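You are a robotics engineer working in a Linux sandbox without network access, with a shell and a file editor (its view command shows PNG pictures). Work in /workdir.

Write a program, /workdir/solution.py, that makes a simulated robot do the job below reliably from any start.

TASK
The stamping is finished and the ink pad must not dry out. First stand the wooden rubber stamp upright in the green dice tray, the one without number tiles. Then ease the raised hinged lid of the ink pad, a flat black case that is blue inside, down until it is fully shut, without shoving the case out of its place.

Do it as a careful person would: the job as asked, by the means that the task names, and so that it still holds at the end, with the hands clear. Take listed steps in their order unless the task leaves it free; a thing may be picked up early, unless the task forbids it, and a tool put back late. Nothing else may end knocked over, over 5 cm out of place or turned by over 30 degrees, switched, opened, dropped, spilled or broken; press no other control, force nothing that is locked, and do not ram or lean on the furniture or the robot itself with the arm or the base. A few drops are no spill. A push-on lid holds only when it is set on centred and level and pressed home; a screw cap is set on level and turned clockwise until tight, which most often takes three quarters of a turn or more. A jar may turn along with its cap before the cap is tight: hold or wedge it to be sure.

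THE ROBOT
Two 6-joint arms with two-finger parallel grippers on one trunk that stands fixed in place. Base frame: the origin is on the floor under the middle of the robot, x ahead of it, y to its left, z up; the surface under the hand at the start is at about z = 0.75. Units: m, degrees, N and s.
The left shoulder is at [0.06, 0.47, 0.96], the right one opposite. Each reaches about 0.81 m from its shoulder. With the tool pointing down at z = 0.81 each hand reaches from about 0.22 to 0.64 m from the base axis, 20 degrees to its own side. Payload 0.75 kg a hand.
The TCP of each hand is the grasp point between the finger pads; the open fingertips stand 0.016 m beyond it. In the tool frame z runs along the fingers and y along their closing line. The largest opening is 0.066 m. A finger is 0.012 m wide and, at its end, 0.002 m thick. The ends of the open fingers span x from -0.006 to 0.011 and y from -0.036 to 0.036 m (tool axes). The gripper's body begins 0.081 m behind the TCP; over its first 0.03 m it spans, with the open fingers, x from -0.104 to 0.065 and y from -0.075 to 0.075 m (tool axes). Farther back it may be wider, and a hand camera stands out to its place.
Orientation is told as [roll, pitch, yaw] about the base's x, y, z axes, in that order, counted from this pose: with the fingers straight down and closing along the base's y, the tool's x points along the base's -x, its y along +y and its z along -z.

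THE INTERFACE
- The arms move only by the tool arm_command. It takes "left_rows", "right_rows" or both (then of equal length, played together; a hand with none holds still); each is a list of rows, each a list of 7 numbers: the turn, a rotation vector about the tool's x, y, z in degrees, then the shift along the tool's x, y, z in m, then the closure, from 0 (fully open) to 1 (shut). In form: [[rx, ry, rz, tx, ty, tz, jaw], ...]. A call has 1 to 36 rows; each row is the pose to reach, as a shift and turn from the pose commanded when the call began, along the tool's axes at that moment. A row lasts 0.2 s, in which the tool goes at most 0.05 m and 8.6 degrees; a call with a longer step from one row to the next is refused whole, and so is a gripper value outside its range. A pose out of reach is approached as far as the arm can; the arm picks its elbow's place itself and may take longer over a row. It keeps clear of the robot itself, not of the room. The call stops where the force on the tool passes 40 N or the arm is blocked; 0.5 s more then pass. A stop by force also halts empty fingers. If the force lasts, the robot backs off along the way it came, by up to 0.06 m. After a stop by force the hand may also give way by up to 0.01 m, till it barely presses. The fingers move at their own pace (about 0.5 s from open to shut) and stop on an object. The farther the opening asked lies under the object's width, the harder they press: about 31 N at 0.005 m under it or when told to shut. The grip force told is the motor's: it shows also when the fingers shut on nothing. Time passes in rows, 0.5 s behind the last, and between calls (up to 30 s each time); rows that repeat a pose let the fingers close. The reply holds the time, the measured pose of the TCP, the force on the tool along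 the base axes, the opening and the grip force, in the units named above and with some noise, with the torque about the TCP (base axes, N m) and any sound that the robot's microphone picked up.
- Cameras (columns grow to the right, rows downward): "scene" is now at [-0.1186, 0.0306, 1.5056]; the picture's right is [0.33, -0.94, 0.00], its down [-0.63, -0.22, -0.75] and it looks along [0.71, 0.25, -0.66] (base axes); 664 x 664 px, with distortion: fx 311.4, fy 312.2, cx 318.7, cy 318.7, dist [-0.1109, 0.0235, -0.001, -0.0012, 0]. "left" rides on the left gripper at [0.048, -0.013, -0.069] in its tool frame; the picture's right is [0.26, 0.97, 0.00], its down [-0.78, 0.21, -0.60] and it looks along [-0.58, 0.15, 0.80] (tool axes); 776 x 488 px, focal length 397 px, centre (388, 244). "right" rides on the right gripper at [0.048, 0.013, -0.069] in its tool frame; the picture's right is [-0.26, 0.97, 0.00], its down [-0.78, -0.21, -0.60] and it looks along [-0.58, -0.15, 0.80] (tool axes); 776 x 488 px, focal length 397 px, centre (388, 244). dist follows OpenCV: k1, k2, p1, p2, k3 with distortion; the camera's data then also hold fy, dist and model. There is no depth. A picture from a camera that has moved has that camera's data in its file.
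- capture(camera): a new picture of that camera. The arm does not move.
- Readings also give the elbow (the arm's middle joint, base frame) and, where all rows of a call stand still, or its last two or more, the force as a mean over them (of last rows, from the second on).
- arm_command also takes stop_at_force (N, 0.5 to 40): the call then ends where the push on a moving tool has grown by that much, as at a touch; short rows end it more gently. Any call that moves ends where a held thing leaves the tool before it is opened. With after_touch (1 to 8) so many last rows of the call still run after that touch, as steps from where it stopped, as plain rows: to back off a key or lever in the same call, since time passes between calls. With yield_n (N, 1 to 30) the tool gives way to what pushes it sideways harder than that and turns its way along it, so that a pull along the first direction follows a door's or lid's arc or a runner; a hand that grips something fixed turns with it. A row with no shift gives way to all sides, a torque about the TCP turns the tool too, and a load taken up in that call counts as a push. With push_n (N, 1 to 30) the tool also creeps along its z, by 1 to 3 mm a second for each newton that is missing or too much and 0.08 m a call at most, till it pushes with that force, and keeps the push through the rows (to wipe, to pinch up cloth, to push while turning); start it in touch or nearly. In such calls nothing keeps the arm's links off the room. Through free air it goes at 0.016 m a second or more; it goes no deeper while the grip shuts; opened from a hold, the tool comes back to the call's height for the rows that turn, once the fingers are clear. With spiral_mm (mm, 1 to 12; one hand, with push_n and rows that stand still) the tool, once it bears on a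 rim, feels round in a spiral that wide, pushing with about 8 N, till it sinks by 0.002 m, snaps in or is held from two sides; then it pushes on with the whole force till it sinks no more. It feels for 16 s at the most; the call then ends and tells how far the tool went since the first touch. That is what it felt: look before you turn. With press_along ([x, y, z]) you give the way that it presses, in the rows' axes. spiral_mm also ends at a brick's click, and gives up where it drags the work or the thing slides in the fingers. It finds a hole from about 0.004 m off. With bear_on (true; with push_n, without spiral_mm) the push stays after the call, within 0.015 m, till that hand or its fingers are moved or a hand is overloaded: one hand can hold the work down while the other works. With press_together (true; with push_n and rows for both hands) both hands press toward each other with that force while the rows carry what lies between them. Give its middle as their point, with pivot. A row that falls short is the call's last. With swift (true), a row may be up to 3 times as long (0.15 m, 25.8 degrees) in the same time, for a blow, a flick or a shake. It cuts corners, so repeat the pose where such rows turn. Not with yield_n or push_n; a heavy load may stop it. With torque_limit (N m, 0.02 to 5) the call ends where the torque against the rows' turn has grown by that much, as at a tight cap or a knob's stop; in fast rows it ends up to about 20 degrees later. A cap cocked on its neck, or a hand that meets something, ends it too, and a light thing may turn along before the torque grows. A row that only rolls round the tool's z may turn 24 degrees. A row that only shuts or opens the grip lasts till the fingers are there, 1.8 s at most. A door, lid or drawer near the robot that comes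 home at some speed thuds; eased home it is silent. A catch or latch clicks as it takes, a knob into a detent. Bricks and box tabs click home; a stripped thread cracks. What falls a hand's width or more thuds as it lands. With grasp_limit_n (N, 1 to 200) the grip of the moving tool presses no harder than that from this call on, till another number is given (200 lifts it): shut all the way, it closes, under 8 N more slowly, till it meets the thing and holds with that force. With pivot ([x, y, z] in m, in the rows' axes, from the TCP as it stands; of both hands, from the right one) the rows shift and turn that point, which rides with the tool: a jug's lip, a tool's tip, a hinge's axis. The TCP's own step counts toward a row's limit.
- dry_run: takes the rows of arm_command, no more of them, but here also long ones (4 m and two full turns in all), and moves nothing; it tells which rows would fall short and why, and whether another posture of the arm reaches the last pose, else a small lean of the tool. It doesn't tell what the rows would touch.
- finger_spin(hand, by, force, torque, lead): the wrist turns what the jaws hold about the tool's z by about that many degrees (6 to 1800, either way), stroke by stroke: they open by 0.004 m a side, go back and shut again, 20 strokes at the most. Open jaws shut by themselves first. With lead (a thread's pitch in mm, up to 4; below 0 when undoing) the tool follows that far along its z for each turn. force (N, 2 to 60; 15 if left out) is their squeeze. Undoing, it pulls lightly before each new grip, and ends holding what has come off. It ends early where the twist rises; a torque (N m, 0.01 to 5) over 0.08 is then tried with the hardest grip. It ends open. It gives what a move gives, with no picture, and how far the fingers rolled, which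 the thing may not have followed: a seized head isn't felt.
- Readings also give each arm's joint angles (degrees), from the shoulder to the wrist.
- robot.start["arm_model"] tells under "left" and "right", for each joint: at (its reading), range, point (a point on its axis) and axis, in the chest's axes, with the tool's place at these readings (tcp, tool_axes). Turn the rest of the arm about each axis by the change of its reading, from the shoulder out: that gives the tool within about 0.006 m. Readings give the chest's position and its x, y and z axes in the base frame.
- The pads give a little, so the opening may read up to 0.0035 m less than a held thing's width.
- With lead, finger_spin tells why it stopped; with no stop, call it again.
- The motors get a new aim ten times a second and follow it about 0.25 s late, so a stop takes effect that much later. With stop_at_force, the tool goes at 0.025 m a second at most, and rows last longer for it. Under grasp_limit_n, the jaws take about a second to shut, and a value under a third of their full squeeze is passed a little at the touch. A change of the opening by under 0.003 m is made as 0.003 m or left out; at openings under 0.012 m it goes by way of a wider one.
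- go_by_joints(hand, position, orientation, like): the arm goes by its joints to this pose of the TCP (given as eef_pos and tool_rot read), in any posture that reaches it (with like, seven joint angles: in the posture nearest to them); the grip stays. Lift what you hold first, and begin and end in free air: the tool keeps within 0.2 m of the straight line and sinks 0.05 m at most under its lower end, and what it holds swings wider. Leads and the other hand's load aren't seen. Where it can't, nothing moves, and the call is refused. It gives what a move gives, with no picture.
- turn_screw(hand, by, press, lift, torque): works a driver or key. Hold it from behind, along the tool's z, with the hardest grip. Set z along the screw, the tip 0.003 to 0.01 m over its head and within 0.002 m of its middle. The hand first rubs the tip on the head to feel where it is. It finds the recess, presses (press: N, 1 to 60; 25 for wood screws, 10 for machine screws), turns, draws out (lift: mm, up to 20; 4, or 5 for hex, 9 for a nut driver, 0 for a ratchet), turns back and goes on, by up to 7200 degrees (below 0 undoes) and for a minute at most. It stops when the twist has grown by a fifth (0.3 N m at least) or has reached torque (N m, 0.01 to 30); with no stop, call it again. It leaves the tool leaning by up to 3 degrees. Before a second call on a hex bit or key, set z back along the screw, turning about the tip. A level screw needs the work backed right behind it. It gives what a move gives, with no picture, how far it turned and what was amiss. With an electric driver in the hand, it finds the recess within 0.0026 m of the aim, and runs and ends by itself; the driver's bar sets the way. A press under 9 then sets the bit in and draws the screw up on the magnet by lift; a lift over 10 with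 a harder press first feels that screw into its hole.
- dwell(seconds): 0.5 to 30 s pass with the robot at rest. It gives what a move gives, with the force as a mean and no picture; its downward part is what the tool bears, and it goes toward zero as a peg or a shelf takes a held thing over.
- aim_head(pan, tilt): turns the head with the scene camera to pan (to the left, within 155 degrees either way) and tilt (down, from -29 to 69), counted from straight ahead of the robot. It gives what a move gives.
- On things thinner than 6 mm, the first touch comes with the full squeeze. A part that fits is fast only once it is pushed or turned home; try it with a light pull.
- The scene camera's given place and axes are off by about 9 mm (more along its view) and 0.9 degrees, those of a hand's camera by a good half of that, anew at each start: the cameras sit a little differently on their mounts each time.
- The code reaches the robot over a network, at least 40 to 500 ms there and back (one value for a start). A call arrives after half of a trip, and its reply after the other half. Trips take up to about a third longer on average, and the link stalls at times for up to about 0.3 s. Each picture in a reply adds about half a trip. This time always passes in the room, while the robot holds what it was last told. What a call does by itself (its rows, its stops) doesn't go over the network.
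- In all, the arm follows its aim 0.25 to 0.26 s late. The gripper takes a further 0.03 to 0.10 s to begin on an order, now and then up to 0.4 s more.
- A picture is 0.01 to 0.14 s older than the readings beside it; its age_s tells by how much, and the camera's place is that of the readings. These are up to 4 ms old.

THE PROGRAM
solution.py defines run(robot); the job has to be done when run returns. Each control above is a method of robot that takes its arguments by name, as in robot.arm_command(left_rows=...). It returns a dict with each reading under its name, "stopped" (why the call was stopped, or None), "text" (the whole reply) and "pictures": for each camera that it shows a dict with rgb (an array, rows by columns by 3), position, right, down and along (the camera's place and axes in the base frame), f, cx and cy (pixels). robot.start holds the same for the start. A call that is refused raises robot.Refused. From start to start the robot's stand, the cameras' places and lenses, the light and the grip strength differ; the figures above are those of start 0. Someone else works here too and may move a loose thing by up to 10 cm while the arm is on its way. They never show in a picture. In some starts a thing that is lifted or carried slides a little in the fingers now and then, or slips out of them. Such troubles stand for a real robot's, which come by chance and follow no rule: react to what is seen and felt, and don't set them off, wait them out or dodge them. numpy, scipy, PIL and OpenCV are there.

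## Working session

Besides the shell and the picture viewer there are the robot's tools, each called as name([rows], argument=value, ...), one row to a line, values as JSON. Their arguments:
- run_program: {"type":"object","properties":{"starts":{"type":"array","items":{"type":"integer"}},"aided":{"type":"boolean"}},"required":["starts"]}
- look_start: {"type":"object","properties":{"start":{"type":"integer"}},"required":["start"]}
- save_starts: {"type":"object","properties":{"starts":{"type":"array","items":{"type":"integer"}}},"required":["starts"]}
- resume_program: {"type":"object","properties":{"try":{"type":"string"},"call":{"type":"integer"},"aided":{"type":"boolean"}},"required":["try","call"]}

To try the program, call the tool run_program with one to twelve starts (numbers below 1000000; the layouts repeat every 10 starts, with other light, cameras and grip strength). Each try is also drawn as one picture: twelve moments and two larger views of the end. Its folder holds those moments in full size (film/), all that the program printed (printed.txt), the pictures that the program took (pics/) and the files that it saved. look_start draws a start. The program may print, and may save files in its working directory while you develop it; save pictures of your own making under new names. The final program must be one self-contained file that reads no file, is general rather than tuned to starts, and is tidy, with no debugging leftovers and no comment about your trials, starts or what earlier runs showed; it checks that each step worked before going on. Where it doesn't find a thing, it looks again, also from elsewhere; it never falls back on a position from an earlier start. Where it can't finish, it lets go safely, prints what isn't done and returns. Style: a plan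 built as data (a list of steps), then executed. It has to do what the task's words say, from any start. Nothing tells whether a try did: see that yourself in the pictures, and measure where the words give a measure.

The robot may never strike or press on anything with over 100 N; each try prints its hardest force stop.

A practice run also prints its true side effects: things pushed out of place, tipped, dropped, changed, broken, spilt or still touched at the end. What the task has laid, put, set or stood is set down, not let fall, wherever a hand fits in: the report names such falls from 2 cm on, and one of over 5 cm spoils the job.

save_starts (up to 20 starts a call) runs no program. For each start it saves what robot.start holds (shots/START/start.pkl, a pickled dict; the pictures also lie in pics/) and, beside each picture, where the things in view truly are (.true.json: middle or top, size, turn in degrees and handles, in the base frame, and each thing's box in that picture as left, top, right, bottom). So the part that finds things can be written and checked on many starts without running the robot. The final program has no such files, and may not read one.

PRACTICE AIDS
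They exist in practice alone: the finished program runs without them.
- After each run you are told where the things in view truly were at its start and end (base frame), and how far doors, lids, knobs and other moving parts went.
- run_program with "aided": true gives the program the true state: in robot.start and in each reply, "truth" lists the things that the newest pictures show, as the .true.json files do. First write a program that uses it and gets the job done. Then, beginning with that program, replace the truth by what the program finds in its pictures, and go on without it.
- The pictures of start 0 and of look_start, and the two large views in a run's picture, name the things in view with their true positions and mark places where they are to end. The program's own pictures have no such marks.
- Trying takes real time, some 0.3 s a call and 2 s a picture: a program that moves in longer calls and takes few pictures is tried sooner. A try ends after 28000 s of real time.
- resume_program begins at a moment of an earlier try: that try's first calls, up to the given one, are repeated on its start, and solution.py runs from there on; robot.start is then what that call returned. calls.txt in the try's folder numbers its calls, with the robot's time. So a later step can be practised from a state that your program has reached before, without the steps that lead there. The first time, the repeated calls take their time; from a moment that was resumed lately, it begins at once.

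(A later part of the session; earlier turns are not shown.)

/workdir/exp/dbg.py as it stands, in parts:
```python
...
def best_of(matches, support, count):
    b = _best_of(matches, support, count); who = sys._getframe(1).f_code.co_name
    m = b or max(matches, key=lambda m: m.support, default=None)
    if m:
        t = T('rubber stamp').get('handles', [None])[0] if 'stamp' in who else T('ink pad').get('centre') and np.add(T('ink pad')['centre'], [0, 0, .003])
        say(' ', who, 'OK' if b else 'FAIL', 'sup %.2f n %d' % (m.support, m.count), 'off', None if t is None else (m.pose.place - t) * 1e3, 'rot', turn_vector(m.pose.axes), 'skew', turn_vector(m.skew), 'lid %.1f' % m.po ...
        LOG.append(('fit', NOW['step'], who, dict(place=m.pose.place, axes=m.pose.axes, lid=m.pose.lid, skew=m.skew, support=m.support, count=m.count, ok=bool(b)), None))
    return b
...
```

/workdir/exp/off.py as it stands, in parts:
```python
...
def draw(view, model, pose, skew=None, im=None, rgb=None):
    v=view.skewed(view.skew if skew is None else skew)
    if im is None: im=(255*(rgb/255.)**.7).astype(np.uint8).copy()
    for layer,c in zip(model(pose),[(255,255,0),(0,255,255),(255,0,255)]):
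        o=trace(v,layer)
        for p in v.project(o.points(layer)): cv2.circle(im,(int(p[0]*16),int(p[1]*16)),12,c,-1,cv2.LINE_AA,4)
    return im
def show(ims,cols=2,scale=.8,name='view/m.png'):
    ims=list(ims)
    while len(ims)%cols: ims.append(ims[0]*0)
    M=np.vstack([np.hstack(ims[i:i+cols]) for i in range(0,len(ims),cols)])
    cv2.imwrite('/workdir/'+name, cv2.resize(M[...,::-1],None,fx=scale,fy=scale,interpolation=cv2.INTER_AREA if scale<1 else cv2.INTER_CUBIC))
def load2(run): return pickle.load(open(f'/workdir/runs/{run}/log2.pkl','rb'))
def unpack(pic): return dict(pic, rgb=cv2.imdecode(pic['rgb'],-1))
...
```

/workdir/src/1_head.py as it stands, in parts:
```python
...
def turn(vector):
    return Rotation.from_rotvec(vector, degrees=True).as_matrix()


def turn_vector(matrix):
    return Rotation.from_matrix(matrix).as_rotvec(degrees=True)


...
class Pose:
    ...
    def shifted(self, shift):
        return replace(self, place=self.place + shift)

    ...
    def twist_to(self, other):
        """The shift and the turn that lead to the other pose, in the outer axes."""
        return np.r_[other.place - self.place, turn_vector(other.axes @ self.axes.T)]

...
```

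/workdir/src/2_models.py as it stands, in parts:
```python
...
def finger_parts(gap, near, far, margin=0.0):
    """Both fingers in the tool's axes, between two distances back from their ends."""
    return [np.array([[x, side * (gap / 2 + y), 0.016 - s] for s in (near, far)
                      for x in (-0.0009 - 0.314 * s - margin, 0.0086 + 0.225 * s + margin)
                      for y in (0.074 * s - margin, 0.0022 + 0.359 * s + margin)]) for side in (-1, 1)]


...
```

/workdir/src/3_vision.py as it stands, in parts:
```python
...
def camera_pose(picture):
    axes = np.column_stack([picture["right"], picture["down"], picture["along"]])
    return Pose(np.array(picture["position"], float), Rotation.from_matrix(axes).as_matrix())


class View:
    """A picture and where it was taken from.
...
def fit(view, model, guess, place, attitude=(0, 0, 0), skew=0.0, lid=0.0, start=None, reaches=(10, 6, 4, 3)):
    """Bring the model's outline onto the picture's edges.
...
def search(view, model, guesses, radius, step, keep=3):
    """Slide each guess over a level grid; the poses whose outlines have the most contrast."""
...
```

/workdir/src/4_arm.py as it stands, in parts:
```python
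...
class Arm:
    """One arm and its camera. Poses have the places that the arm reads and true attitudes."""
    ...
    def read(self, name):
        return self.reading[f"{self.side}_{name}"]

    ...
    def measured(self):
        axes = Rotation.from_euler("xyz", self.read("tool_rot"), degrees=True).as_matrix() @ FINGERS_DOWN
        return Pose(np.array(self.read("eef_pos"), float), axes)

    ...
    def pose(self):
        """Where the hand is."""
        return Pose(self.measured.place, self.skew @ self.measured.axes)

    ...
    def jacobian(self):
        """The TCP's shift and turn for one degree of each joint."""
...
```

```bash
cd /workdir && grep -v held runs/010_start0/dbg.txt | cut -c1-150 | sed 's/others.*//'
```

```text
== move the arms out of the view 0.0 [0.37, -0.04, 0.801] 0
== find the ink pad 6.9 [0.37, -0.04, 0.801] 0
  pad_in OK sup 0.91 n 58 off [ 3.4 -8.3  0. ] rot [0.  0.  1.5] skew [0. 0. 0.] lid 113.3 111.3 
== calibrate the hand camera 8.2 [0.37, -0.04, 0.801] 0
  mount [ 3.9  2.6 -5.7] [ 3.2  0.  -2.5]
== measure the ink pad 18.6 [0.37, -0.04, 0.801] 0
  locate_pad OK sup 0.83 n 240 off [ 2.8 -3.2 -2.1] rot [0.  0.  0.9] skew [-0.9 -1.9  4.1] lid 111.7 111.3 
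== find the tray 24.3 [0.37, -0.04, 0.801] 0
  tray [411.6 175.9 753.9] [0.  0.  0.5] [0.4, 0.17, 0.756]
== find the stamp 29.2 [0.37, -0.04, 0.801] 0
  locate_stamp OK sup 1.00 n 61 off [ 2.4  0.9 -4.4] rot [-1.5  1.   0.9] skew [-0.9 -1.9  4.1] lid 0.0 111.3 
== grip the stamp 33.2 [0.37, -0.04, 0.801] 0
  locate_stamp OK sup 0.82 n 94 off [ 5.2 -4.3 -1.4] rot [-0.6  2.1  2.3] skew [-0.9 -1.9  4.1] lid 0.0 111.3 
    nudge 36 43.2 [-0.4 -2.2 -4.2] [-0.3  0.1 -0. ] sh 0.69 -1.00 
    nudge 37 45.2 [0.3 0.6 0.5] [-0.1 -0.1 -0.1] sh 0.67 -1.00 
  locate_stamp OK sup 0.85 n 121 off [ 6.3 -4.8 -1.6] rot [-1.1  1.9  1.7] skew [-0.9 -1.9  4.1] lid 0.0 111.3 
    nudge 40 47.7 [ 0.2  0.4 -0.1] [ 0.  -0.1  0.1] sh 0.62 -1.00 
    nudge 41 49.9 [-0.5  0.3  0.1] [-0.1 -0.1 -0.1] sh 0.64 -1.00 
  locate_stamp OK sup 0.96 n 164 off [ 6.5 -5.3 -1.5] rot [-1.   2.   1.3] skew [-0.9 -1.9  4.1] lid 0.0 111.3 
    nudge 44 51.4 [-0.4 -0.4 -1.4] [-0.2  0.4  0.2] sh 0.64 -1.00 
    nudge 45 52.8 [-0.2 -1.3 -1.7] [-0.5  0.2 -0. ] sh 0.64 -1.13 
    nudge 46 54.2 [-0.5  1.3 -0.2] [ 0.3  0.  -0.1] sh 0.64 -1.22 
== carry the stamp over the tray 55.8 [0.369, -0.04, 0.801] 0
== stand the stamp in the tray 63.4 [0.35, 0.144, 0.902] 2
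    nudge 51 65.7 [ 1.5 -0.9 -6.4] [-1.  -0.1 -0.2] sh -0.26 -1.22 
    nudge 52 67.2 [-0.9 -0.   1.5] [0.2 0.2 0.3] sh 0.04 -1.22 
    nudge 54 68.8 [0.5 0.5 0.3] [ 0.2 -0.1  0. ] sh 0.02 -1.22 
    nudge 55 70.3 [ 0.8 -0.4  0.7] [ 0.  -0.3 -0. ] sh 0.14 -1.22 
    nudge 56 71.7 [-0.4 -1.3 -3.7] [-0.4  0.1  0.1] sh -0.04 -1.22 
    nudge 65 88.9 [ -0.6  -2.6 -12.3] [-1.2  0.6 -0.2] sh -0.04 -2.39 
    nudge 66 91.1 [-0.8  1.3 -0.3] [-0.2 -0.2 -0.4] sh -0.04 -2.71 
    nudge 67 92.9 [-1.5 -1.4 -0.5] [-0.3  0.3  0.2] sh -0.04 -2.48 
== see that the stamp stands in the tray 94.5 [0.346, 0.148, 0.795] 0
  locate_stamp OK sup 0.99 n 78 off [ 1.  -3.3 -0.1] rot [0.  0.8 8.1] skew [-0.9 -1.9  4.1] lid 0.0 111.3 
== find the lid 97.3 [0.346, 0.148, 0.795] 0
  locate_pad OK sup 1.00 n 324 off [ 2.5 -2.6 -1.7] rot [0.  0.  0.9] skew [-0.8 -1.8  4.1] lid 111.6 111.3 
== put a finger on each side of the lid 103.7 [0.346, 0.148, 0.795] 0
    nudge 80 109.8 [ 2.2  0.7 -0.1] [ 0.2 -0.3 -0.1] sh -0.04 -3.39 tip -16.0 100.0 lid 111.3 pad [0.37, -0.04, 0.756] 0.0
  track_pad OK sup 0.99 n 321 off [ 3.7 -3.  -2.6] rot [0.  0.  0.9] skew [-0.1 -1.9  3.8] lid 111.2 111.3 
    nudge 83 111.6 [-0.6 -0.3  0.8] [ 0.2 -0.2 -0. ] sh -0.04 -2.23 tip -15.3 91.3 lid 111.3 pad [0.37, -0.04, 0.756] 0.0
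    nudge 84 113.6 [0.4 0.1 2.5] [ 0.2 -0.  -0.3] sh 0.23 -2.23 tip -14.7 82.8 lid 111.3 pad [0.37, -0.04, 0.756] 0.0
  track_pad OK sup 0.99 n 337 off [ 3.5 -3.1 -2.1] rot [0.  0.  0.9] skew [-0.1 -1.8  3.9] lid 111.1 111.3 
    nudge 87 115.6 [-0.9 -1.6 -5.7] [-0.8  0.6  0.2] sh 0.23 -2.23 tip -12.9 68.9 lid 111.3 pad [0.37, -0.04, 0.756] 0.0
    nudge 88 117.0 [ 0.4 -0.7 -6.3] [-0.3 -0.   0.1] sh 0.23 -2.54 tip -13.9 60.2 lid 111.3 pad [0.37, -0.04, 0.756] 0.0
    nudge 89 118.2 [ 0.3 -0.8  2.2] [-0.2  0.1  0.1] sh 0.23 -2.55 tip -13.7 60.7 lid 111.3 pad [0.37, -0.04, 0.756] 0.0
    nudge 90 119.6 [-0.3  0.7  3.7] [ 0.  -0.   0.1] sh 0.23 -2.55 tip -15.3 62.1 lid 111.3 pad [0.37, -0.04, 0.756] 0.0
    nudge 91 121.2 [0.3 1.6 0. ] [ 0.4 -0.3 -0.1] sh 0.23 -2.38 tip -16.3 58.2 lid 111.3 pad [0.37, -0.04, 0.756] 0.0
== tip the lid onto the lower finger 122.8 [0.346, 0.148, 0.795] 0
    nudge 93 124.4 [ 0.  -1.4 -5.8] [-0.2  0.3 -0.1] sh 0.23 -2.59 tip -13.9 51.3 lid 111.3 pad [0.37, -0.04, 0.756] 0.0
    nudge 94 126.6 [-0.9 -0.1 -0.4] [-0.2 -0.  -0.2] sh 0.23 -2.67 tip -12.1 60.1 lid 111.3 pad [0.37, -0.04, 0.756] 0.0
    nudge 95 128.6 [-0.2  0.4  1.2] [0.2 0.1 0.2] sh 0.23 -2.57 tip -6.2 63.2 lid 109.8 pad [0.37, -0.04, 0.756] 0.0
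    nudge 96 130.7 [ 0.2 -0.6  0.6] [ 0.1 -0.3  0.3] sh 0.23 -2.22 tip 1.4 63.4 lid 103.2 pad [0.37, -0.04, 0.756] 0.0
    nudge 97 132.4 [-0.8  0.6  0.1] [-0.4  0.3 -0.2] sh 0.23 -2.59 tip 7.0 63.1 lid 98.6 pad [0.37, -0.04, 0.756] 0.0
    nudge 98 134.4 [ 0.  -0.8  0.2] [ 0.3 -0.3  0.2] sh 0.23 -2.15 tip 14.6 61.6 lid 92.0 pad [0.37, -0.04, 0.756] 0.0
    nudge 99 136.2 [0.2 0.6 1. ] [ 0.   0.2 -0.1] sh 0.23 -2.24 tip 19.6 60.4 lid 87.3 pad [0.37, -0.04, 0.756] 0.0
    nudge 100 138.2 [-0.7 -0.2  0.8] [ 0.1 -0.  -0. ] sh 0.23 -2.02 tip 26.6 57.4 lid 80.7 pad [0.37, -0.04, 0.756] 0.0
    nudge 101 140.2 [-0.1 -0.5 -0.4] [0.3 0.1 0.2] sh 0.23 -1.94 tip 32.6 53.0 lid 74.7 pad [0.37, -0.04, 0.756] 0.0
    nudge 102 142.0 [-0.7  0.6  1.8] [ 0.   0.1 -0.1] sh 0.23 -1.78 tip 37.1 51.2 lid 70.1 pad [0.37, -0.04, 0.756] 0.0
  track_pad OK sup 0.98 n 361 off [ 4.4 -0.1  0.4] rot [0.  0.  0.9] skew [ 0.7 -2.2  4.7] lid 67.7 70.1 
    nudge 106 146.7 [ 0.3 -0.1  0.8] [ 0.1 -0.2  0.2] sh 0.23 -1.67 tip 38.5 48.1 lid 61.9 pad [0.37, -0.04, 0.756] 0.0
    nudge 107 150.3 [-0.1  0.5 -0.8] [ 0.2 -0.2 -0.2] sh 0.23 -1.67 tip 43.3 41.6 lid 54.4 pad [0.37, -0.04, 0.756] 0.0
    nudge 108 153.7 [ 0.4 -0.9  0.1] [-0.   0.1 -0. ] sh 0.23 -1.63 tip 50.6 37.7 lid 45.8 pad [0.37, -0.04, 0.756] 0.0
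    nudge 109 157.3 [0.7 1.5 2.6] [0.1 0.  0.1] sh 0.30 -1.63 tip 53.5 35.1 lid 37.1 pad [0.37, -0.04, 0.756] 0.0
== ease the lid down 157.3 [0.346, 0.148, 0.795] 0
  track_pad OK sup 0.89 n 187 off [ 5.9 -0.3 -1.9] rot [0.  0.  0.9] skew [ 0.6 -1.9  4.8] lid 26.6 27.7 
    nudge 116 166.7 [-0.4 -1.4  0.4] [ 0.2  0.  -0.2] sh 0.60 -1.63 tip 65.4 26.1 lid 23.1 pad [0.37, -0.04, 0.756] 0.0
    nudge 117 169.3 [1.1 1.  0.9] [ 0.  -0.3 -0. ] sh 0.58 -1.63 tip 64.9 22.1 lid 20.8 pad [0.37, -0.039, 0.756] 0.0
    nudge 118 172.3 [0.1 1.3 0.2] [ 0.2 -0.4  0.2] sh 0.58 -1.63 tip 66.4 17.0 lid 17.0 pad [0.37, -0.039, 0.756] 0.0
    nudge 119 175.8 [-0.3 -0.9 -0.3] [-0.   0.3 -0. ] sh 0.57 -1.63 tip 69.8 12.0 lid 11.4 pad [0.37, -0.039, 0.756] 0.0
    nudge 120 179.1 [0.3 0.1 0.2] [0.  0.2 0.1] sh 0.47 -1.63 tip 71.2 7.9 lid 7.8 pad [0.37, -0.039, 0.756] 0.0
    nudge 121 184.4 [ 0.  -0.1  0.4] [-0.2  0.  -0.2] sh 0.54 -1.63 tip 73.7 3.5 lid 3.4 pad [0.37, -0.039, 0.756] 0.0
    nudge 122 188.2 [-0.1  0.7 -0.2] [-0.1 -0.1 -0. ] sh 0.48 -1.63 tip 74.3 0.6 lid 0.6 pad [0.37, -0.038, 0.756] 1.0
    nudge 123 191.9 [-0.6 -0.9 -1.1] [-0.2  0.  -0. ] sh 0.44 -1.63 tip 77.2 -2.1 lid -0.0 pad [0.37, -0.038, 0.756] 1.0
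    nudge 124 193.7 [ 0.3 -0.3  0.6] [ 0.4 -0.1  0.2] sh 0.57 -1.63 tip 77.6 -2.1 lid -0.0 pad [0.37, -0.038, 0.756] 1.0
    nudge 125 197.7 [1.  1.4 1.4] [ 0.3 -0.2 -0.3] sh 0.57 -1.53 tip 84.1 -0.8 lid -0.0 pad [0.37, -0.038, 0.756] 1.0
    nudge 126 199.9 [2.5 0.7 0.6] [ 0.1 -0.6  0.1] sh 0.57 -1.59 tip 93.4 14.8 lid -0.0 pad [0.37, -0.038, 0.756] 1.0
    nudge 127 202.1 [-0.2  0.4  0.5] [ 0.1  0.  -0.3] sh 0.57 -1.49 tip 103.7 29.7 lid -0.0 pad [0.37, -0.038, 0.756] 1.0
== see that the lid is shut 203.7 [0.346, 0.148, 0.795] 0
  locate_pad OK sup 0.98 n 197 off [  3.9 -17.4  -4. ] rot [0.  0.  1.1] skew [-6.  -1.9  3.8] lid 4.5 -0.0 
== move the hand clear 209.8 [0.346, 0.148, 0.795] 0
```

```bash
cd /workdir && sed -n '/== put a finger/,$p' runs/010_start1/dbg.txt | cut -c1-150 | sed 's/others.*//' | head -75
```

```text
== put a finger on each side of the lid 105.6 [0.377, 0.134, 0.795] 0
    nudge 78 111.9 [-1.8 -1.6 -3.2] [-0.6  0.2  0.1] sh -0.00 -2.86 tip -12.7 97.3 lid 111.4 pad [0.32, -0.09, 0.756] 0.0
  track_pad OK sup 1.00 n 338 off [ 5.7 -9.2 -4.7] rot [0.  0.  0.1] skew [ 3.5 -0.9  2.1] lid 111.0 111.4 
    nudge 81 114.2 [-0.3  0.2  1.2] [ 0.4 -0.1  0.1] sh 0.38 -2.86 tip -14.5 81.6 lid 111.4 pad [0.32, -0.09, 0.756] 0.0
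  track_pad OK sup 0.99 n 366 off [ 5.8 -9.7 -4.6] rot [0.  0.  0.1] skew [ 3.5 -0.9  2.1] lid 111.0 111.4 
    nudge 84 116.3 [ 0.1 -0.7 -0.6] [ 0.1 -0.1  0. ] sh 0.55 -2.86 tip -14.2 73.2 lid 111.4 pad [0.32, -0.09, 0.756] 0.0
    nudge 85 118.2 [ 0.1 -1.  -1.8] [-0.3  0.2  0.1] sh 0.30 -2.86 tip -13.5 64.5 lid 111.4 pad [0.32, -0.09, 0.756] 0.0
    nudge 86 119.8 [0.3 1.7 1.7] [ 0.2 -0.2  0.1] sh 0.28 -2.86 tip -16.1 60.1 lid 111.4 pad [0.32, -0.09, 0.756] 0.0
    nudge 87 121.3 [ 1.2 -0.4 -1. ] [ 0.1  0.  -0. ] sh 0.28 -2.86 tip -14.0 57.5 lid 111.4 pad [0.32, -0.09, 0.756] 0.0
== tip the lid onto the lower finger 123.0 [0.377, 0.134, 0.795] 0
    nudge 89 125.6 [0.1 2.4 8. ] [ 0.5 -0.4 -0.1] sh 0.28 -2.14 tip -14.7 68.4 lid 111.4 pad [0.32, -0.09, 0.756] 0.0
    nudge 90 128.3 [ 0.2 -0.5 -0.1] [ 0.   0.3 -0.1] sh 0.28 -2.15 tip -5.1 61.9 lid 109.0 pad [0.32, -0.09, 0.756] 0.0
    nudge 91 130.3 [0.1 0.5 1.6] [ 0.2  0.  -0. ] sh 0.28 -2.03 tip 0.5 64.4 lid 104.1 pad [0.32, -0.09, 0.756] 0.0
    nudge 92 132.3 [ 0.  -0.3 -0.1] [ 0.1 -0.2 -0. ] sh 0.28 -1.91 tip 7.9 62.7 lid 97.4 pad [0.32, -0.09, 0.756] 0.0
    nudge 93 134.4 [-0.7  0.6  0.3] [-0.  -0.3  0.3] sh 0.28 -1.83 tip 13.5 61.7 lid 92.4 pad [0.32, -0.09, 0.756] 0.0
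    nudge 94 136.4 [0.3 0.1 1.3] [ 0.1  0.1 -0.1] sh 0.28 -1.70 tip 20.2 60.6 lid 86.4 pad [0.32, -0.09, 0.756] 0.0
    nudge 95 138.5 [-0.3  1.3  1.1] [ 0.2  0.3 -0.3] sh 0.28 -1.72 tip 25.1 57.7 lid 80.9 pad [0.32, -0.09, 0.756] 0.0
    nudge 96 140.7 [ 0.1  0.2 -0.1] [0.2 0.  0.4] sh 0.28 -1.76 tip 32.1 53.2 lid 73.7 pad [0.32, -0.09, 0.756] 0.0
    nudge 97 143.0 [-0.6 -0.2  0.6] [ 0.  -0.  -0.2] sh 0.28 -1.57 tip 38.0 50.0 lid 67.3 pad [0.32, -0.09, 0.756] 0.0
  track_pad FAIL sup 0.59 n 259 off [ 12.2  -4.8 -17.2] rot [0.  0.  0.1] skew [ 3.  -4.   1.1] lid 70.8 67.1 
TROUBLE the lid has not come along with the fingers
== find the lid 152.0 [0.377, 0.134, 0.795] 0
  locate_pad OK sup 1.00 n 255 off [  2.6 -12.1  -5.9] rot [0.  0.  0.2] skew [2.1 0.4 1.8] lid 68.2 67.0 
== put a finger on each side of the lid 156.5 [0.377, 0.134, 0.795] 0
    nudge 111 161.8 [ 0.  -0.7 -0.2] [-0.  -0.1 -0.1] sh 0.28 -1.46 tip 52.6 94.9 lid 67.0 pad [0.32, -0.09, 0.756] 0.0
  track_pad OK sup 1.00 n 259 off [ 1.  -6.  -8.9] rot [0.  0.  0.2] skew [ 1.7 -1.7  1.1] lid 67.1 67.0 
    nudge 114 164.1 [-0.6  0.3  1.9] [ 0.2 -0.  -0.3] sh 0.61 -1.46 tip 52.1 88.7 lid 67.0 pad [0.32, -0.09, 0.756] 0.0
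    nudge 115 166.0 [ 1.9  0.8 -0.1] [ 0.  -0.4  0. ] sh 0.43 -1.46 tip 45.3 75.6 lid 67.0 pad [0.32, -0.09, 0.756] 0.0
  track_pad OK sup 0.99 n 275 off [ 1.3 -5.7 -7.6] rot [0.  0.  0.2] skew [ 1.9 -2.   0.9] lid 66.8 67.0 
    nudge 118 168.1 [ 0.2 -1.1  0.7] [0.  0.1 0.1] sh 0.59 -1.46 tip 44.2 68.6 lid 67.0 pad [0.32, -0.09, 0.756] 0.0
    nudge 119 170.0 [ 0.2 -1.1 -0.5] [-0.   0.1 -0.1] sh 0.59 -1.46 tip 41.7 61.0 lid 67.0 pad [0.32, -0.09, 0.756] 0.0
    nudge 120 171.8 [-1.5 -0.  -0.3] [-0.  -0.1 -0. ] sh 0.74 -1.46 tip 38.2 54.8 lid 67.0 pad [0.32, -0.09, 0.756] 0.0
== tip the lid onto the lower finger 173.3 [0.377, 0.134, 0.795] 0
    nudge 122 175.7 [ 0.4 -0.3  0.4] [-0.4 -0.2  0. ] sh 0.74 -1.44 tip 38.2 49.9 lid 67.0 pad [0.32, -0.09, 0.756] 0.0
  track_pad OK sup 0.96 n 314 off [ 0.3 -3.9 -6.4] rot [0.  0.  0.2] skew [ 2.6 -2.2  0.8] lid 65.9 67.0 
    nudge 126 181.1 [ 1.3 -2.6 -0.9] [-0.5  0.3 -0.4] sh 0.74 -1.52 tip 41.2 46.3 lid 56.4 pad [0.32, -0.09, 0.756] 0.0
    nudge 127 183.7 [-0.5  0.2  0.1] [ 0.1 -0.2  0.1] sh 0.74 -1.40 tip 43.7 42.4 lid 51.2 pad [0.32, -0.09, 0.756] 0.0
    nudge 128 187.5 [ 0.4 -1.  -1.7] [-0.1  0.   0.2] sh 0.51 -1.40 tip 50.8 35.9 lid 36.2 pad [0.32, -0.09, 0.756] 0.0
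    nudge 129 190.4 [0.1 1.5 0.4] [ 0.4  0.2 -0.1] sh 0.51 -1.40 tip 53.4 32.9 lid 32.6 pad [0.32, -0.09, 0.756] 0.0
== ease the lid down 190.4 [0.377, 0.134, 0.795] 0
  track_pad OK sup 0.91 n 198 off [ 1.1 -1.1 -7. ] rot [0.  0.  0.2] skew [ 1.4 -2.8  0.2] lid 22.3 22.5 
    nudge 136 199.6 [-0.3 -0.3  0.1] [ 0.2 -0.3  0.1] sh 0.66 -1.40 tip 67.4 22.0 lid 18.4 pad [0.32, -0.09, 0.756] 0.0
    nudge 137 202.4 [5.7 2.3 1.7] [ 0.1 -1.1 -0.4] sh 0.59 -1.40 tip 65.3 18.4 lid 16.9 pad [0.321, -0.089, 0.756] 1.0
    nudge 138 206.7 [1.4 2.3 2.4] [ 0.4 -0.4  0.1] sh 0.72 -1.40 tip 65.9 15.4 lid 14.4 pad [0.321, -0.089, 0.756] 1.0
    nudge 139 212.8 [-0.1 -0.4 -0.7] [0.1 0.2 0. ] sh 0.61 -1.40 tip 71.7 7.0 lid 4.2 pad [0.32, -0.089, 0.756] 1.0
    nudge 140 217.5 [-1.2  0.  -0.9] [-0.1  0.4  0.2] sh 0.43 -1.40 tip 73.5 2.1 lid -0.0 pad [0.32, -0.088, 0.756] 1.0
    nudge 141 220.7 [1.5 0.2 0.5] [ 0.1 -0.1 -0.3] sh 0.45 -1.40 tip 74.6 1.3 lid -0.0 pad [0.32, -0.088, 0.756] 1.0
    nudge 142 224.8 [-1.  -1.4 -1. ] [-0.4  0.2  0. ] sh 0.43 -1.40 tip 77.7 -1.9 lid -0.0 pad [0.32, -0.088, 0.756] 1.0
    nudge 143 227.0 [-0.8  0.4  0.7] [-0.1  0.1  0.2] sh 0.52 -1.40 tip 77.1 -2.0 lid -0.0 pad [0.32, -0.088, 0.756] 1.0
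    nudge 144 230.8 [2.2 1.1 0.9] [ 0.2 -0.3 -0.1] sh 0.52 -1.42 tip 83.9 -1.1 lid -0.0 pad [0.32, -0.088, 0.756] 1.0
    nudge 145 233.1 [-0.4  1.1  0.2] [ 0.2 -0.   0.1] sh 0.52 -1.45 tip 92.8 14.0 lid -0.0 pad [0.32, -0.088, 0.756] 1.0
    nudge 146 235.3 [-0.5 -0.1  0.2] [ 0.2 -0.   0.1] sh 0.52 -1.39 tip 104.0 29.0 lid -0.0 pad [0.32, -0.088, 0.756] 1.0
== see that the lid is shut 237.4 [0.377, 0.134, 0.795] 0
  locate_pad OK sup 0.98 n 209 off [ 10.9 -20.9  -4.4] rot [0. 0. 0.] skew [-1.2 -2.6  1.4] lid 3.0 -0.0 
== move the hand clear 243.7 [0.377, 0.134, 0.795] 0
```

```bash
cd /workdir && cat > a17.py <<'E'
exec(open('exp/off.py').read()); exec(open('src/4_arm.py').read())
np.set_printoptions(precision=2, suppress=True, linewidth=200, sign=' ')
L=load2(sys.argv[1]); a,b=int(sys.argv[2]),int(sys.argv[3])
class R: start=L[0][4]
arm=Arm(R,'right'); U=[0,1,3,4,5,6]
for i,(kind,step,name,kw,rep) in enumerate(L):
    if kind=='call' and name=='arm_command' and 'right_rows' in kw:
        r=np.array(kw['right_rows'][-1]); before=arm.measured
        arm.commanded=arm.commanded@Pose(r[3:6],turn(r[:3])); arm.reading=rep
        if a<=i+1<=b:
            Ji=np.linalg.pinv(arm.jacobian(),rcond=1e-4)
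            print(i+1,len(kw['right_rows']),'moved',(Ji@before.twist_to(arm.measured))[U],'lead',(Ji@arm.measured.twist_to(arm.commanded))[U],'q',np.round(np.array(rep['right_joint angles'])[U]).astype(int))
E
python3 a17.py 010_start0 93 127; echo; python3 a17.py 010_start1 126 146
```

```text
93 5 moved [-0.6  -2.37  5.07  0.94 -3.41 -0.85] lead [-0.02 -2.49  1.21  0.05 -0.53  0.01] q [ 56  58  40   3  82  59]
94 8 moved [-0.19 -2.63  3.39  0.38 -1.93 -0.31] lead [-0.14 -2.49  1.14  0.2  -0.66 -0.36] q [ 56  55  44   3  79  59]
95 7 moved [-1.08 -4.06  7.3   2.04 -5.65 -2.32] lead [-0.12 -2.4   1.17  0.07 -0.69 -0.19] q [ 55  51  52   5  73  57]
96 7 moved [-0.95 -3.52  6.81  1.53 -5.51 -2.01] lead [-0.14 -2.16  0.83  0.3  -0.38  0.02] q [ 54  47  60   6  67  55]
97 6 moved [-0.93 -2.32  4.67  2.24 -3.67 -1.63] lead [-0.25 -2.51  1.59  0.42 -1.22 -0.5 ] q [ 53  45  64   8  64  53]
98 7 moved [-1.24 -3.04  6.46  2.8  -6.05 -3.78] lead [-0.21 -2.11  0.83  0.5  -0.46 -0.27] q [ 52  41  71  11  57  50]
99 6 moved [-1.09 -1.63  3.72  3.   -3.29 -2.79] lead [-0.17 -2.2   1.22  0.44 -0.83 -0.46] q [ 51  40  75  14  54  47]
100 7 moved [-1.08 -1.97  4.9   3.46 -4.49 -4.09] lead [-0.21 -2.    0.99  0.52 -0.73 -0.61] q [ 50  37  80  17  49  44]
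101 7 moved [-1.34 -1.21  4.01  4.75 -3.85 -5.47] lead [-0.07 -1.95  0.75  0.13 -0.53 -0.08] q [ 49  36  84  22  45  38]
102 6 moved [-0.93 -1.2   3.37  4.21 -3.09 -4.33] lead [-0.16 -1.77  0.81  0.33 -0.74 -0.56] q [ 48  35  88  25  42  34]
105 4 moved [-0.04 -0.17  0.31  0.07 -0.48 -0.16] lead [-0.12 -1.6   0.5   0.27 -0.25 -0.41] q [ 48  35  88  25  42  34]
106 10 moved [-0.89 -0.22  1.73  3.6  -1.69 -3.5 ] lead [-0.14 -1.67  0.81  0.41 -0.71 -0.31] q [ 47  34  90  29  40  31]
107 15 moved [-0.63 -0.15  2.24  3.12 -2.19 -3.35] lead [-0.23 -1.69  0.57  0.28 -0.13 -0.34] q [ 46  34  92  32  37  28]
108 14 moved [-0.75 -0.1   1.07  0.84 -0.08 -1.69] lead [-0.09 -1.65  0.5   0.18 -0.25 -0.2 ] q [ 45  34  93  33  37  26]
109 15 moved [-0.3   0.01  0.65  0.68 -0.5  -1.17] lead [-0.12  0.31  0.93  0.41 -0.68 -0.53] q [ 45  34  94  33  37  25]
110 4 moved [-0.04  0.03  0.38  0.28 -0.36 -0.53] lead [-0.08  0.29  0.54  0.14 -0.32 -0.01] q [ 45  34  94  34  36  24]
111 4 moved [-0.04  0.02  0.12  0.22 -0.23 -0.08] lead [-0.04  0.27  0.42 -0.08 -0.09  0.07] q [ 45  34  94  34  36  24]
112 4 moved [ 0.01  0.06  0.05 -0.02  0.03  0.04] lead [-0.06  0.22  0.37 -0.06 -0.12  0.03] q [ 45  34  94  34  36  24]
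113 4 moved [ 0.03 -0.01  0.07 -0.14 -0.07  0.21] lead [-0.09  0.22  0.3   0.08 -0.05 -0.17] q [ 45  34  95  34  36  24]
116 10 moved [-0.3   0.08  0.91  1.08 -0.94 -1.34] lead [-0.02  0.61  0.4  -0.3  -0.39  0.11] q [ 45  34  95  34  35  23]
117 10 moved [-0.02  0.69 -0.4  -0.11 -0.43 -0.38] lead [-0.1   0.59 -0.31  0.08 -0.31 -0.22] q [ 45  35  95  34  35  23]
118 12 moved [-0.12  0.38  0.61  1.16 -0.9  -1.66] lead [-0.25  0.6   0.4   0.05  0.05  0.01] q [ 45  35  96  36  34  21]
119 15 moved [-0.39  0.41  0.43  0.92 -0.1  -1.07] lead [-0.11  0.58  0.35 -0.18 -0.22  0.21] q [ 44  36  96  36  34  20]
120 13 moved [-0.21  0.48  0.1   0.63 -0.28 -0.86] lead [-0.    0.49  0.57 -0.33 -0.56  0.36] q [ 44  36  96  37  34  19]
121 24 moved [-0.01  0.25  0.54  0.05 -0.82 -0.14] lead [-0.08  0.56  0.64  0.3  -0.63 -0.47] q [ 44  36  97  37  33  19]
122 16 moved [-0.07  0.29  0.19  0.65 -0.37 -0.99] lead [-0.22  0.49  0.8   0.73 -0.6  -0.96] q [ 44  37  97  38  32  18]
123 15 moved [-0.23  0.09  0.52  0.53 -0.26 -0.81] lead [-0.26  0.46  0.66  1.03 -0.53 -1.22] q [ 44  37  98  39  32  17]
124 6 moved [-0.34 -0.04  0.36  1.66 -0.27 -2.05] lead [-0.08  0.57  0.4   0.04 -0.38  0.04] q [ 43  37  98  40  32  16]
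125 17 moved [-0.72 -0.8   1.4   1.2  -0.5  -1.69] lead [-0.14 -1.53  0.43 -0.2  -0.05 -0.03] q [ 43  36  99  41  31  14]
126 8 moved [-1.03 -2.76  1.39 -1.25  1.04  0.25] lead [-0.12 -1.57  0.61 -0.01 -0.1   0.16] q [  42   33  101   40   32   14]
127 8 moved [-0.95 -2.98  1.84 -0.75  1.64  0.82] lead [-0.2  -1.47  0.49 -0.2   0.12  0.02] q [  41   30  103   39   34   15]

126 12 moved [-1.1  -0.23  2.27  4.35 -1.67 -4.7 ] lead [-0.12 -1.53  0.64  1.43 -0.27 -1.23] q [  47   25  109   32   34   23]
127 10 moved [-0.51 -0.2   2.04  4.57 -1.98 -5.58] lead [-0.24 -1.41  0.42  1.46  0.06 -1.19] q [  46   25  111   37   32   18]
128 16 moved [-0.88  0.48  0.86  1.27 -0.33 -2.28] lead [-0.08  0.54  0.38  1.34 -0.02 -0.75] q [  46   25  112   38   32   16]
129 11 moved [-0.41  0.09  0.9   2.08 -0.74 -2.17] lead [-0.06  0.47  0.5   0.6  -0.04 -0.31] q [  45   25  112   40   31   14]
130 4 moved [ 0.02  0.01  0.32 -0.35 -0.54  0.49] lead [-0.09  0.46  0.18  0.97  0.5  -0.81] q [  45   25  113   40   30   14]
131 4 moved [-0.06  0.01  0.02  0.28  0.06 -0.26] lead [-0.03  0.45  0.15  0.68  0.44 -0.54] q [  45   25  113   40   30   14]
132 4 moved [ 0.04  0.02  0.02 -0.73  0.05  0.66] lead [-0.07  0.43  0.13  1.42  0.39 -1.21] q [  45   25  113   39   30   14]
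133 4 moved [-0.   -0.01  0.03  0.11  0.16 -0.02] lead [-0.07  0.44  0.1   1.3   0.22 -1.18] q [  45   25  113   39   30   14]
136 10 moved [-0.51  0.72  0.48  3.25 -0.61 -4.36] lead [-0.08  0.67  0.16  0.74  0.39 -0.38] q [  45   26  113   42   30   10]
137 11 moved [-0.5   1.08 -0.83  1.39 -0.56 -2.01] lead [-0.1   0.59 -0.25  1.5   0.22 -1.11] q [  44   27  112   44   29    8]
138 18 moved [-0.14  0.35  0.35  1.56 -0.14 -1.91] lead [-0.18  0.74  0.45  1.35  0.44 -0.95] q [  44   28  113   46   29    6]
139 27 moved [-0.44  0.79  0.93  1.78  0.08 -2.16] lead [-0.05  0.65  0.37  0.8   0.34 -0.38] q [  44   28  114   47   29    4]
140 20 moved [-0.1   0.61  0.18  0.66 -0.21 -1.04] lead [-0.04  0.45  0.49  0.8  -0.06 -0.35] q [  44   29  114   48   29    3]
141 13 moved [-0.24  0.04  0.25  0.81 -0.76 -0.81] lead [ 0.06  0.44  0.57  0.65  0.08 -0.37] q [  43   29  114   49   28    2]
142 17 moved [-0.03  0.21  0.38 -0.23  0.04 -0.18] lead [ 0.04  0.44  0.47  1.26 -0.03 -0.96] q [  43   29  115   49   28    2]
143 8 moved [-0.06  0.05  0.03  0.73 -0.04 -0.96] lead [-0.05  0.52  0.53  1.63 -0.26 -1.28] q [  43   29  115   49   28    1]
144 16 moved [-0.98 -0.58  1.02  0.98 -0.15 -1.94] lead [ 0.   -1.43  0.79  1.56 -0.08 -1.2 ] q [ 42  29 116  50  28  -1]
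145 8 moved [-1.1  -3.07  1.46 -1.82  1.61  1.1 ] lead [-0.09 -1.45  0.75  1.    0.23 -0.66] q [  41   26  117   48   30    0]
146 8 moved [-1.38 -3.18  1.47 -2.15  1.81  1.25] lead [-0.03 -1.39  0.58  0.39  0.25  0.08] q [  40   22  119   46   31    1]
```

```bash
cd /workdir && python3 - <<'E'
exec(open('exp/off.py').read())
L=load2('010_start1')
for i in list(range(128,133))+list(range(135,143)):
    kind,step,name,kw,rep=L[i]
    print(i+1,rep['right_joint angles'],rep['right_eef_pos'],rep['right_tool_rot'],rep['right_gripper_width'])
print(L[130][4]['text'][:900])
E
grep held runs/010_start0/dbg.txt; grep held runs/010_start1/dbg.txt | tail -12
```

```text
129 [45.2, 25.3, 0.0, 112.5, 40.0, 30.7, 13.7] [0.3245, -0.1107, 0.8037] [25.8, 2.3, -0.8] 0.0177
130 [45.2, 25.4, 0.0, 112.8, 39.6, 30.2, 14.2] [0.3247, -0.1124, 0.802] [25.5, 2.1, -1.2] 0.0217
131 [45.2, 25.4, 0.0, 112.8, 40.0, 30.3, 13.9] [0.3246, -0.1124, 0.802] [25.6, 2.2, -1.2] 0.0259
132 [45.2, 25.4, 0.0, 112.8, 39.2, 30.3, 14.5] [0.3243, -0.1135, 0.8012] [25.2, 2.2, -1.2] 0.0298
133 [45.2, 25.4, 0.0, 112.8, 39.3, 30.5, 14.5] [0.3236, -0.1136, 0.8012] [25.2, 2.4, -1.2] 0.0338
136 [44.7, 26.1, 0.0, 113.3, 42.5, 29.9, 10.2] [0.3241, -0.1145, 0.7961] [26.1, 2.3, -0.5] 0.0338
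137 [44.2, 27.2, 0.0, 112.5, 44.0, 29.3, 8.1] [0.3309, -0.1126, 0.7926] [26.7, 1.7, -0.5] 0.0338
138 [44.0, 27.6, 0.0, 112.8, 45.5, 29.1, 6.2] [0.3295, -0.1133, 0.7896] [27.0, 1.9, -0.2] 0.0338
139 [43.6, 28.3, 0.0, 113.9, 47.3, 29.1, 4.1] [0.3251, -0.119, 0.7811] [26.7, 3.0, -0.1] 0.0338
140 [43.5, 28.9, 0.0, 114.0, 47.8, 29.0, 3.2] [0.324, -0.1207, 0.7762] [26.5, 3.2, 0.1] 0.0338
141 [43.3, 28.9, 0.0, 114.3, 48.8, 28.1, 2.3] [0.3267, -0.1219, 0.7754] [26.7, 2.7, -0.4] 0.0338
142 [43.2, 29.1, 0.0, 114.7, 48.6, 28.2, 2.1] [0.3242, -0.1248, 0.7721] [26.2, 3.0, -0.1] 0.0338
143 [43.2, 29.2, 0.0, 114.7, 49.2, 28.1, 1.2] [0.3244, -0.1243, 0.7721] [26.5, 2.9, 0.1] 0.0338
clock: 193.5
left_eef_pos: [0.2996, 0.4018, 1.08]
left_tool_rot: [-0.8, -0.1, 0.2]
left_wrist_force: [-0.7, 0.4, -0.5]
left_mean force: [-0.03, 0.0, -0.04]
left_wrist_torque: [-0.01, 0.06, -0.03]
left_gripper_width: 0.066
left_gripper_force: 0.1
left_joint angles: [15.3, -20.9, 0.0, 107.4, 0.8, 93.2, 15.4]
left_elbow: [0.0101, 0.4838, 1.2621]
right_eef_pos: [0.3246, -0.1124, 0.802]
right_tool_rot: [25.6, 2.2, -1.2]
right_wrist_force: [-1.5, 0.1, 4.7]
right_mean force: [-0.84, 0.31, 3.52]
right_wrist_torque: [-0.02, -0.32, -0.11]
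right_gripper_width: 0.0259
right_gripper_force: 0.1
right_joint angles: [45.2, 25.4, 0.0, 112.8, 40.0, 30.3, 13.9]
right_elbow: [0.1891, -0.341, 1.2059]
right joints allow a turn about the tool's z of: [160.0, -190.0]
chest position: [0.0001, -0.0, 0.9599]
chest axes: [[1.0, 0.0, 0.0], [0.0, 1.0, 0.0], [0.0, 0.0, 1.0]]
head pan, tilt: [0.0, 55.1]
    held 55.8 [0.369, -0.04, 0.801] 0 0.0 [0.3761, -0.0433, 0.8247] 0.0276 [6.11, 8.01, -0.99]
    held 58.8 [0.369, -0.044, 0.884] 1 0.0 [0.3745, -0.0452, 0.9074] 0.0276 None
    held 63.4 [0.35, 0.144, 0.902] 2 6.0 [0.3556, 0.1427, 0.9252] 0.0276 [-11.08, -24.95, -2.73]
    held 65.7 [0.35, 0.144, 0.867] 2 6.0 [0.3562, 0.1428, 0.8903] 0.0276 None
    held 67.2 [0.347, 0.147, 0.846] 2 7.0 [0.3529, 0.1446, 0.8697] 0.0276 None
    held 68.8 [0.347, 0.147, 0.836] 2 7.0 [0.3537, 0.1451, 0.8588] 0.0276 None
    held 70.3 [0.348, 0.147, 0.825] 2 7.0 [0.3543, 0.1442, 0.848] 0.0276 None
    held 71.7 [0.347, 0.146, 0.809] 2 7.0 [0.3534, 0.1433, 0.8325] 0.0276 None
    held 73.7 [0.346, 0.145, 0.806] 2 7.0 [0.3529, 0.1429, 0.8292] 0.0276 [-0.69, -2.29, 4.34]
    held 75.7 [0.346, 0.145, 0.801] 1 7.0 [0.3528, 0.1431, 0.8244] 0.0276 [-3.3, -7.5, 4.29]
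    held 77.7 [0.346, 0.146, 0.798] 2 7.0 [0.3527, 0.1434, 0.8215] 0.0276 [-2.48, -6.04, 3.98]
    held 79.7 [0.346, 0.147, 0.796] 2 7.0 [0.3527, 0.1445, 0.8193] 0.0276 [1.71, 2.9, 5.34]
    held 81.7 [0.346, 0.148, 0.796] 2 7.0 [0.3532, 0.1455, 0.8191] 0.0276 [0.59, 0.7, 6.88]
    held 83.7 [0.347, 0.149, 0.796] 1 7.0 [0.354, 0.1465, 0.8191] 0.0276 [-1.16, -3.99, 8.83]
    held 85.3 [0.346, 0.148, 0.796] 1 7.0 [0.3538, 0.146, 0.8187] 0.0276 None
    held 64.4 [0.378, 0.13, 0.872] 2 8.0 [0.3832, 0.1238, 0.8863] 0.0278 None
    held 66.0 [0.378, 0.132, 0.85] 3 8.0 [0.3835, 0.1252, 0.8641] 0.0278 None
    held 67.9 [0.377, 0.133, 0.836] 3 7.0 [0.3832, 0.1257, 0.8493] 0.0278 None
    held 70.0 [0.376, 0.133, 0.818] 3 7.0 [0.382, 0.1252, 0.8316] 0.0278 None
    held 72.0 [0.376, 0.132, 0.812] 3 7.0 [0.3816, 0.125, 0.8254] 0.0278 [-4.11, -7.78, 4.15]
    held 74.0 [0.376, 0.132, 0.807] 3 7.0 [0.3817, 0.1249, 0.8209] 0.0278 [-3.36, -5.73, 3.55]
    held 76.1 [0.376, 0.132, 0.804] 3 8.0 [0.3817, 0.1251, 0.8173] 0.0278 [-2.28, -5.13, 3.81]
    held 78.1 [0.376, 0.132, 0.8] 3 8.0 [0.3813, 0.1247, 0.8134] 0.0278 [2.48, 5.09, 4.23]
    held 80.2 [0.376, 0.132, 0.797] 3 8.0 [0.3816, 0.1249, 0.8107] 0.0278 [-1.06, -2.5, 5.15]
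    held 82.2 [0.376, 0.133, 0.797] 3 8.0 [0.3822, 0.1256, 0.8105] 0.0277 [-7.2, -12.96, 7.08]
    held 84.3 [0.377, 0.134, 0.796] 2 8.0 [0.383, 0.127, 0.8102] 0.0277 [-1.15, -2.14, 8.41]
    held 85.7 [0.376, 0.134, 0.796] 2 7.0 [0.3829, 0.1268, 0.8099] 0.0277 None
```

```bash
cd /workdir && cat >> exp/off.py <<'E'
def views(run):
    """(index, step, view, rgb, previous pad fit, next fit, truth, reading) for each hand picture after calibration"""
    L=load2(run); cal=[e[3] for e in L if e[0]=='cal'][-1]; mount=Pose(*cal['mount']); told=Pose(*cal['told'])
    pad=None; skew=np.eye(3); rep=None; truth={}; out=[]; seen=False
    for i,(kind,step,name,kw,r) in enumerate(L):
        if kind=='cal': seen=True
        if kind=='fit' and 'pad' in name and kw['ok']: pad=Pose(kw['place'],kw['axes'],kw['lid']); skew=kw['skew']
        if kind!='call': continue
        for t in r.get('truth') or []: truth[t['name']+('top' if 'top' in t else '')]=t
        if 'clock' in r: rep=r
        if seen and 'right' in r['pictures']:
            p=unpack(r['pictures']['right'])
            v=View(p,camera_pose(p)@told.inverse,mount,skew,cal['cast'],finger_parts(rep['right_gripper_width'],0,.06))
            out.append(dict(i=i,step=step,view=v,rgb=p['rgb'],pad=pad,fit=L[i+1][3] if L[i+1][0]=='fit' else None,truth=dict(truth),rep=rep))
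    return out
E
cat > a18.py <<'E'
exec(open('exp/off.py').read())
np.set_printoptions(precision=1)
ims=[]
for run in sys.argv[1:]:
  for d in views(run):
    if not any(k in d['step'] for k in ('tip the','ease')): continue
    v=d['view']; pad=d['pad']; tl=d['truth']['ink pad lid']['now']; t0=time.time()
    lids=(62,70) if 'tip' in d['step'] else (22,29)
    guesses=[replace(pad.shifted(r*Z),lid=l) for l in lids for r in (-.005,0,.005)]
    ms=[fit(v,ink_pad,replace(pad,lid=s.lid),.004,skew=1,lid=6,start=s,reaches=(16,10,6,4,3)) for s in search(v,ink_pad,guesses,.012,.002)]
    m=max(ms,key=lambda m:m.support*m.count)
    print(run,d['i'],tl,[(round(x.support,2),x.count) for x in ms],'off',(m.pose.place-np.add(d['truth']['ink pad']['centre'],[0,0,.003]))*1e3,turn_vector(m.skew),round(m.pose.lid,1),'%.1fs'%(time.time()-t0))
    ims.append(draw(v,ink_pad,m.pose,m.skew,rgb=d['rgb']))
show(ims[:4],2,.85)
E
python3 a18.py 010_start1 010_start0
```

```text
010_start1 97 67.1 [(0.96, 266), (0.96, 266), (0.59, 259)] off [ 1.3 -3.6 -6.8] [ 2.7 -2.2  0.7] 65.9 0.2s
010_start1 122 67.0 [(0.54, 287), (0.96, 314), (0.96, 314)] off [ 0.3 -3.8 -6.4] [ 2.7 -2.2  0.8] 65.8 0.2s
010_start1 133 22.5 [(0.91, 198), (0.91, 198), (0.92, 199)] off [ 1.4 -1.1 -6.9] [ 1.5 -2.9  0.2] 22.2 0.1s
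010_start0 102 70.1 [(0.99, 361), (0.99, 361), (0.99, 361)] off [4.4 0.1 0.4] [ 0.9 -2.2  4.7] 67.6 0.1s
010_start0 113 27.7 [(0.88, 187), (0.88, 187), (0.88, 186)] off [ 5.9 -0.3 -2. ] [ 0.6 -1.9  4.8] 26.6 0.2s
```

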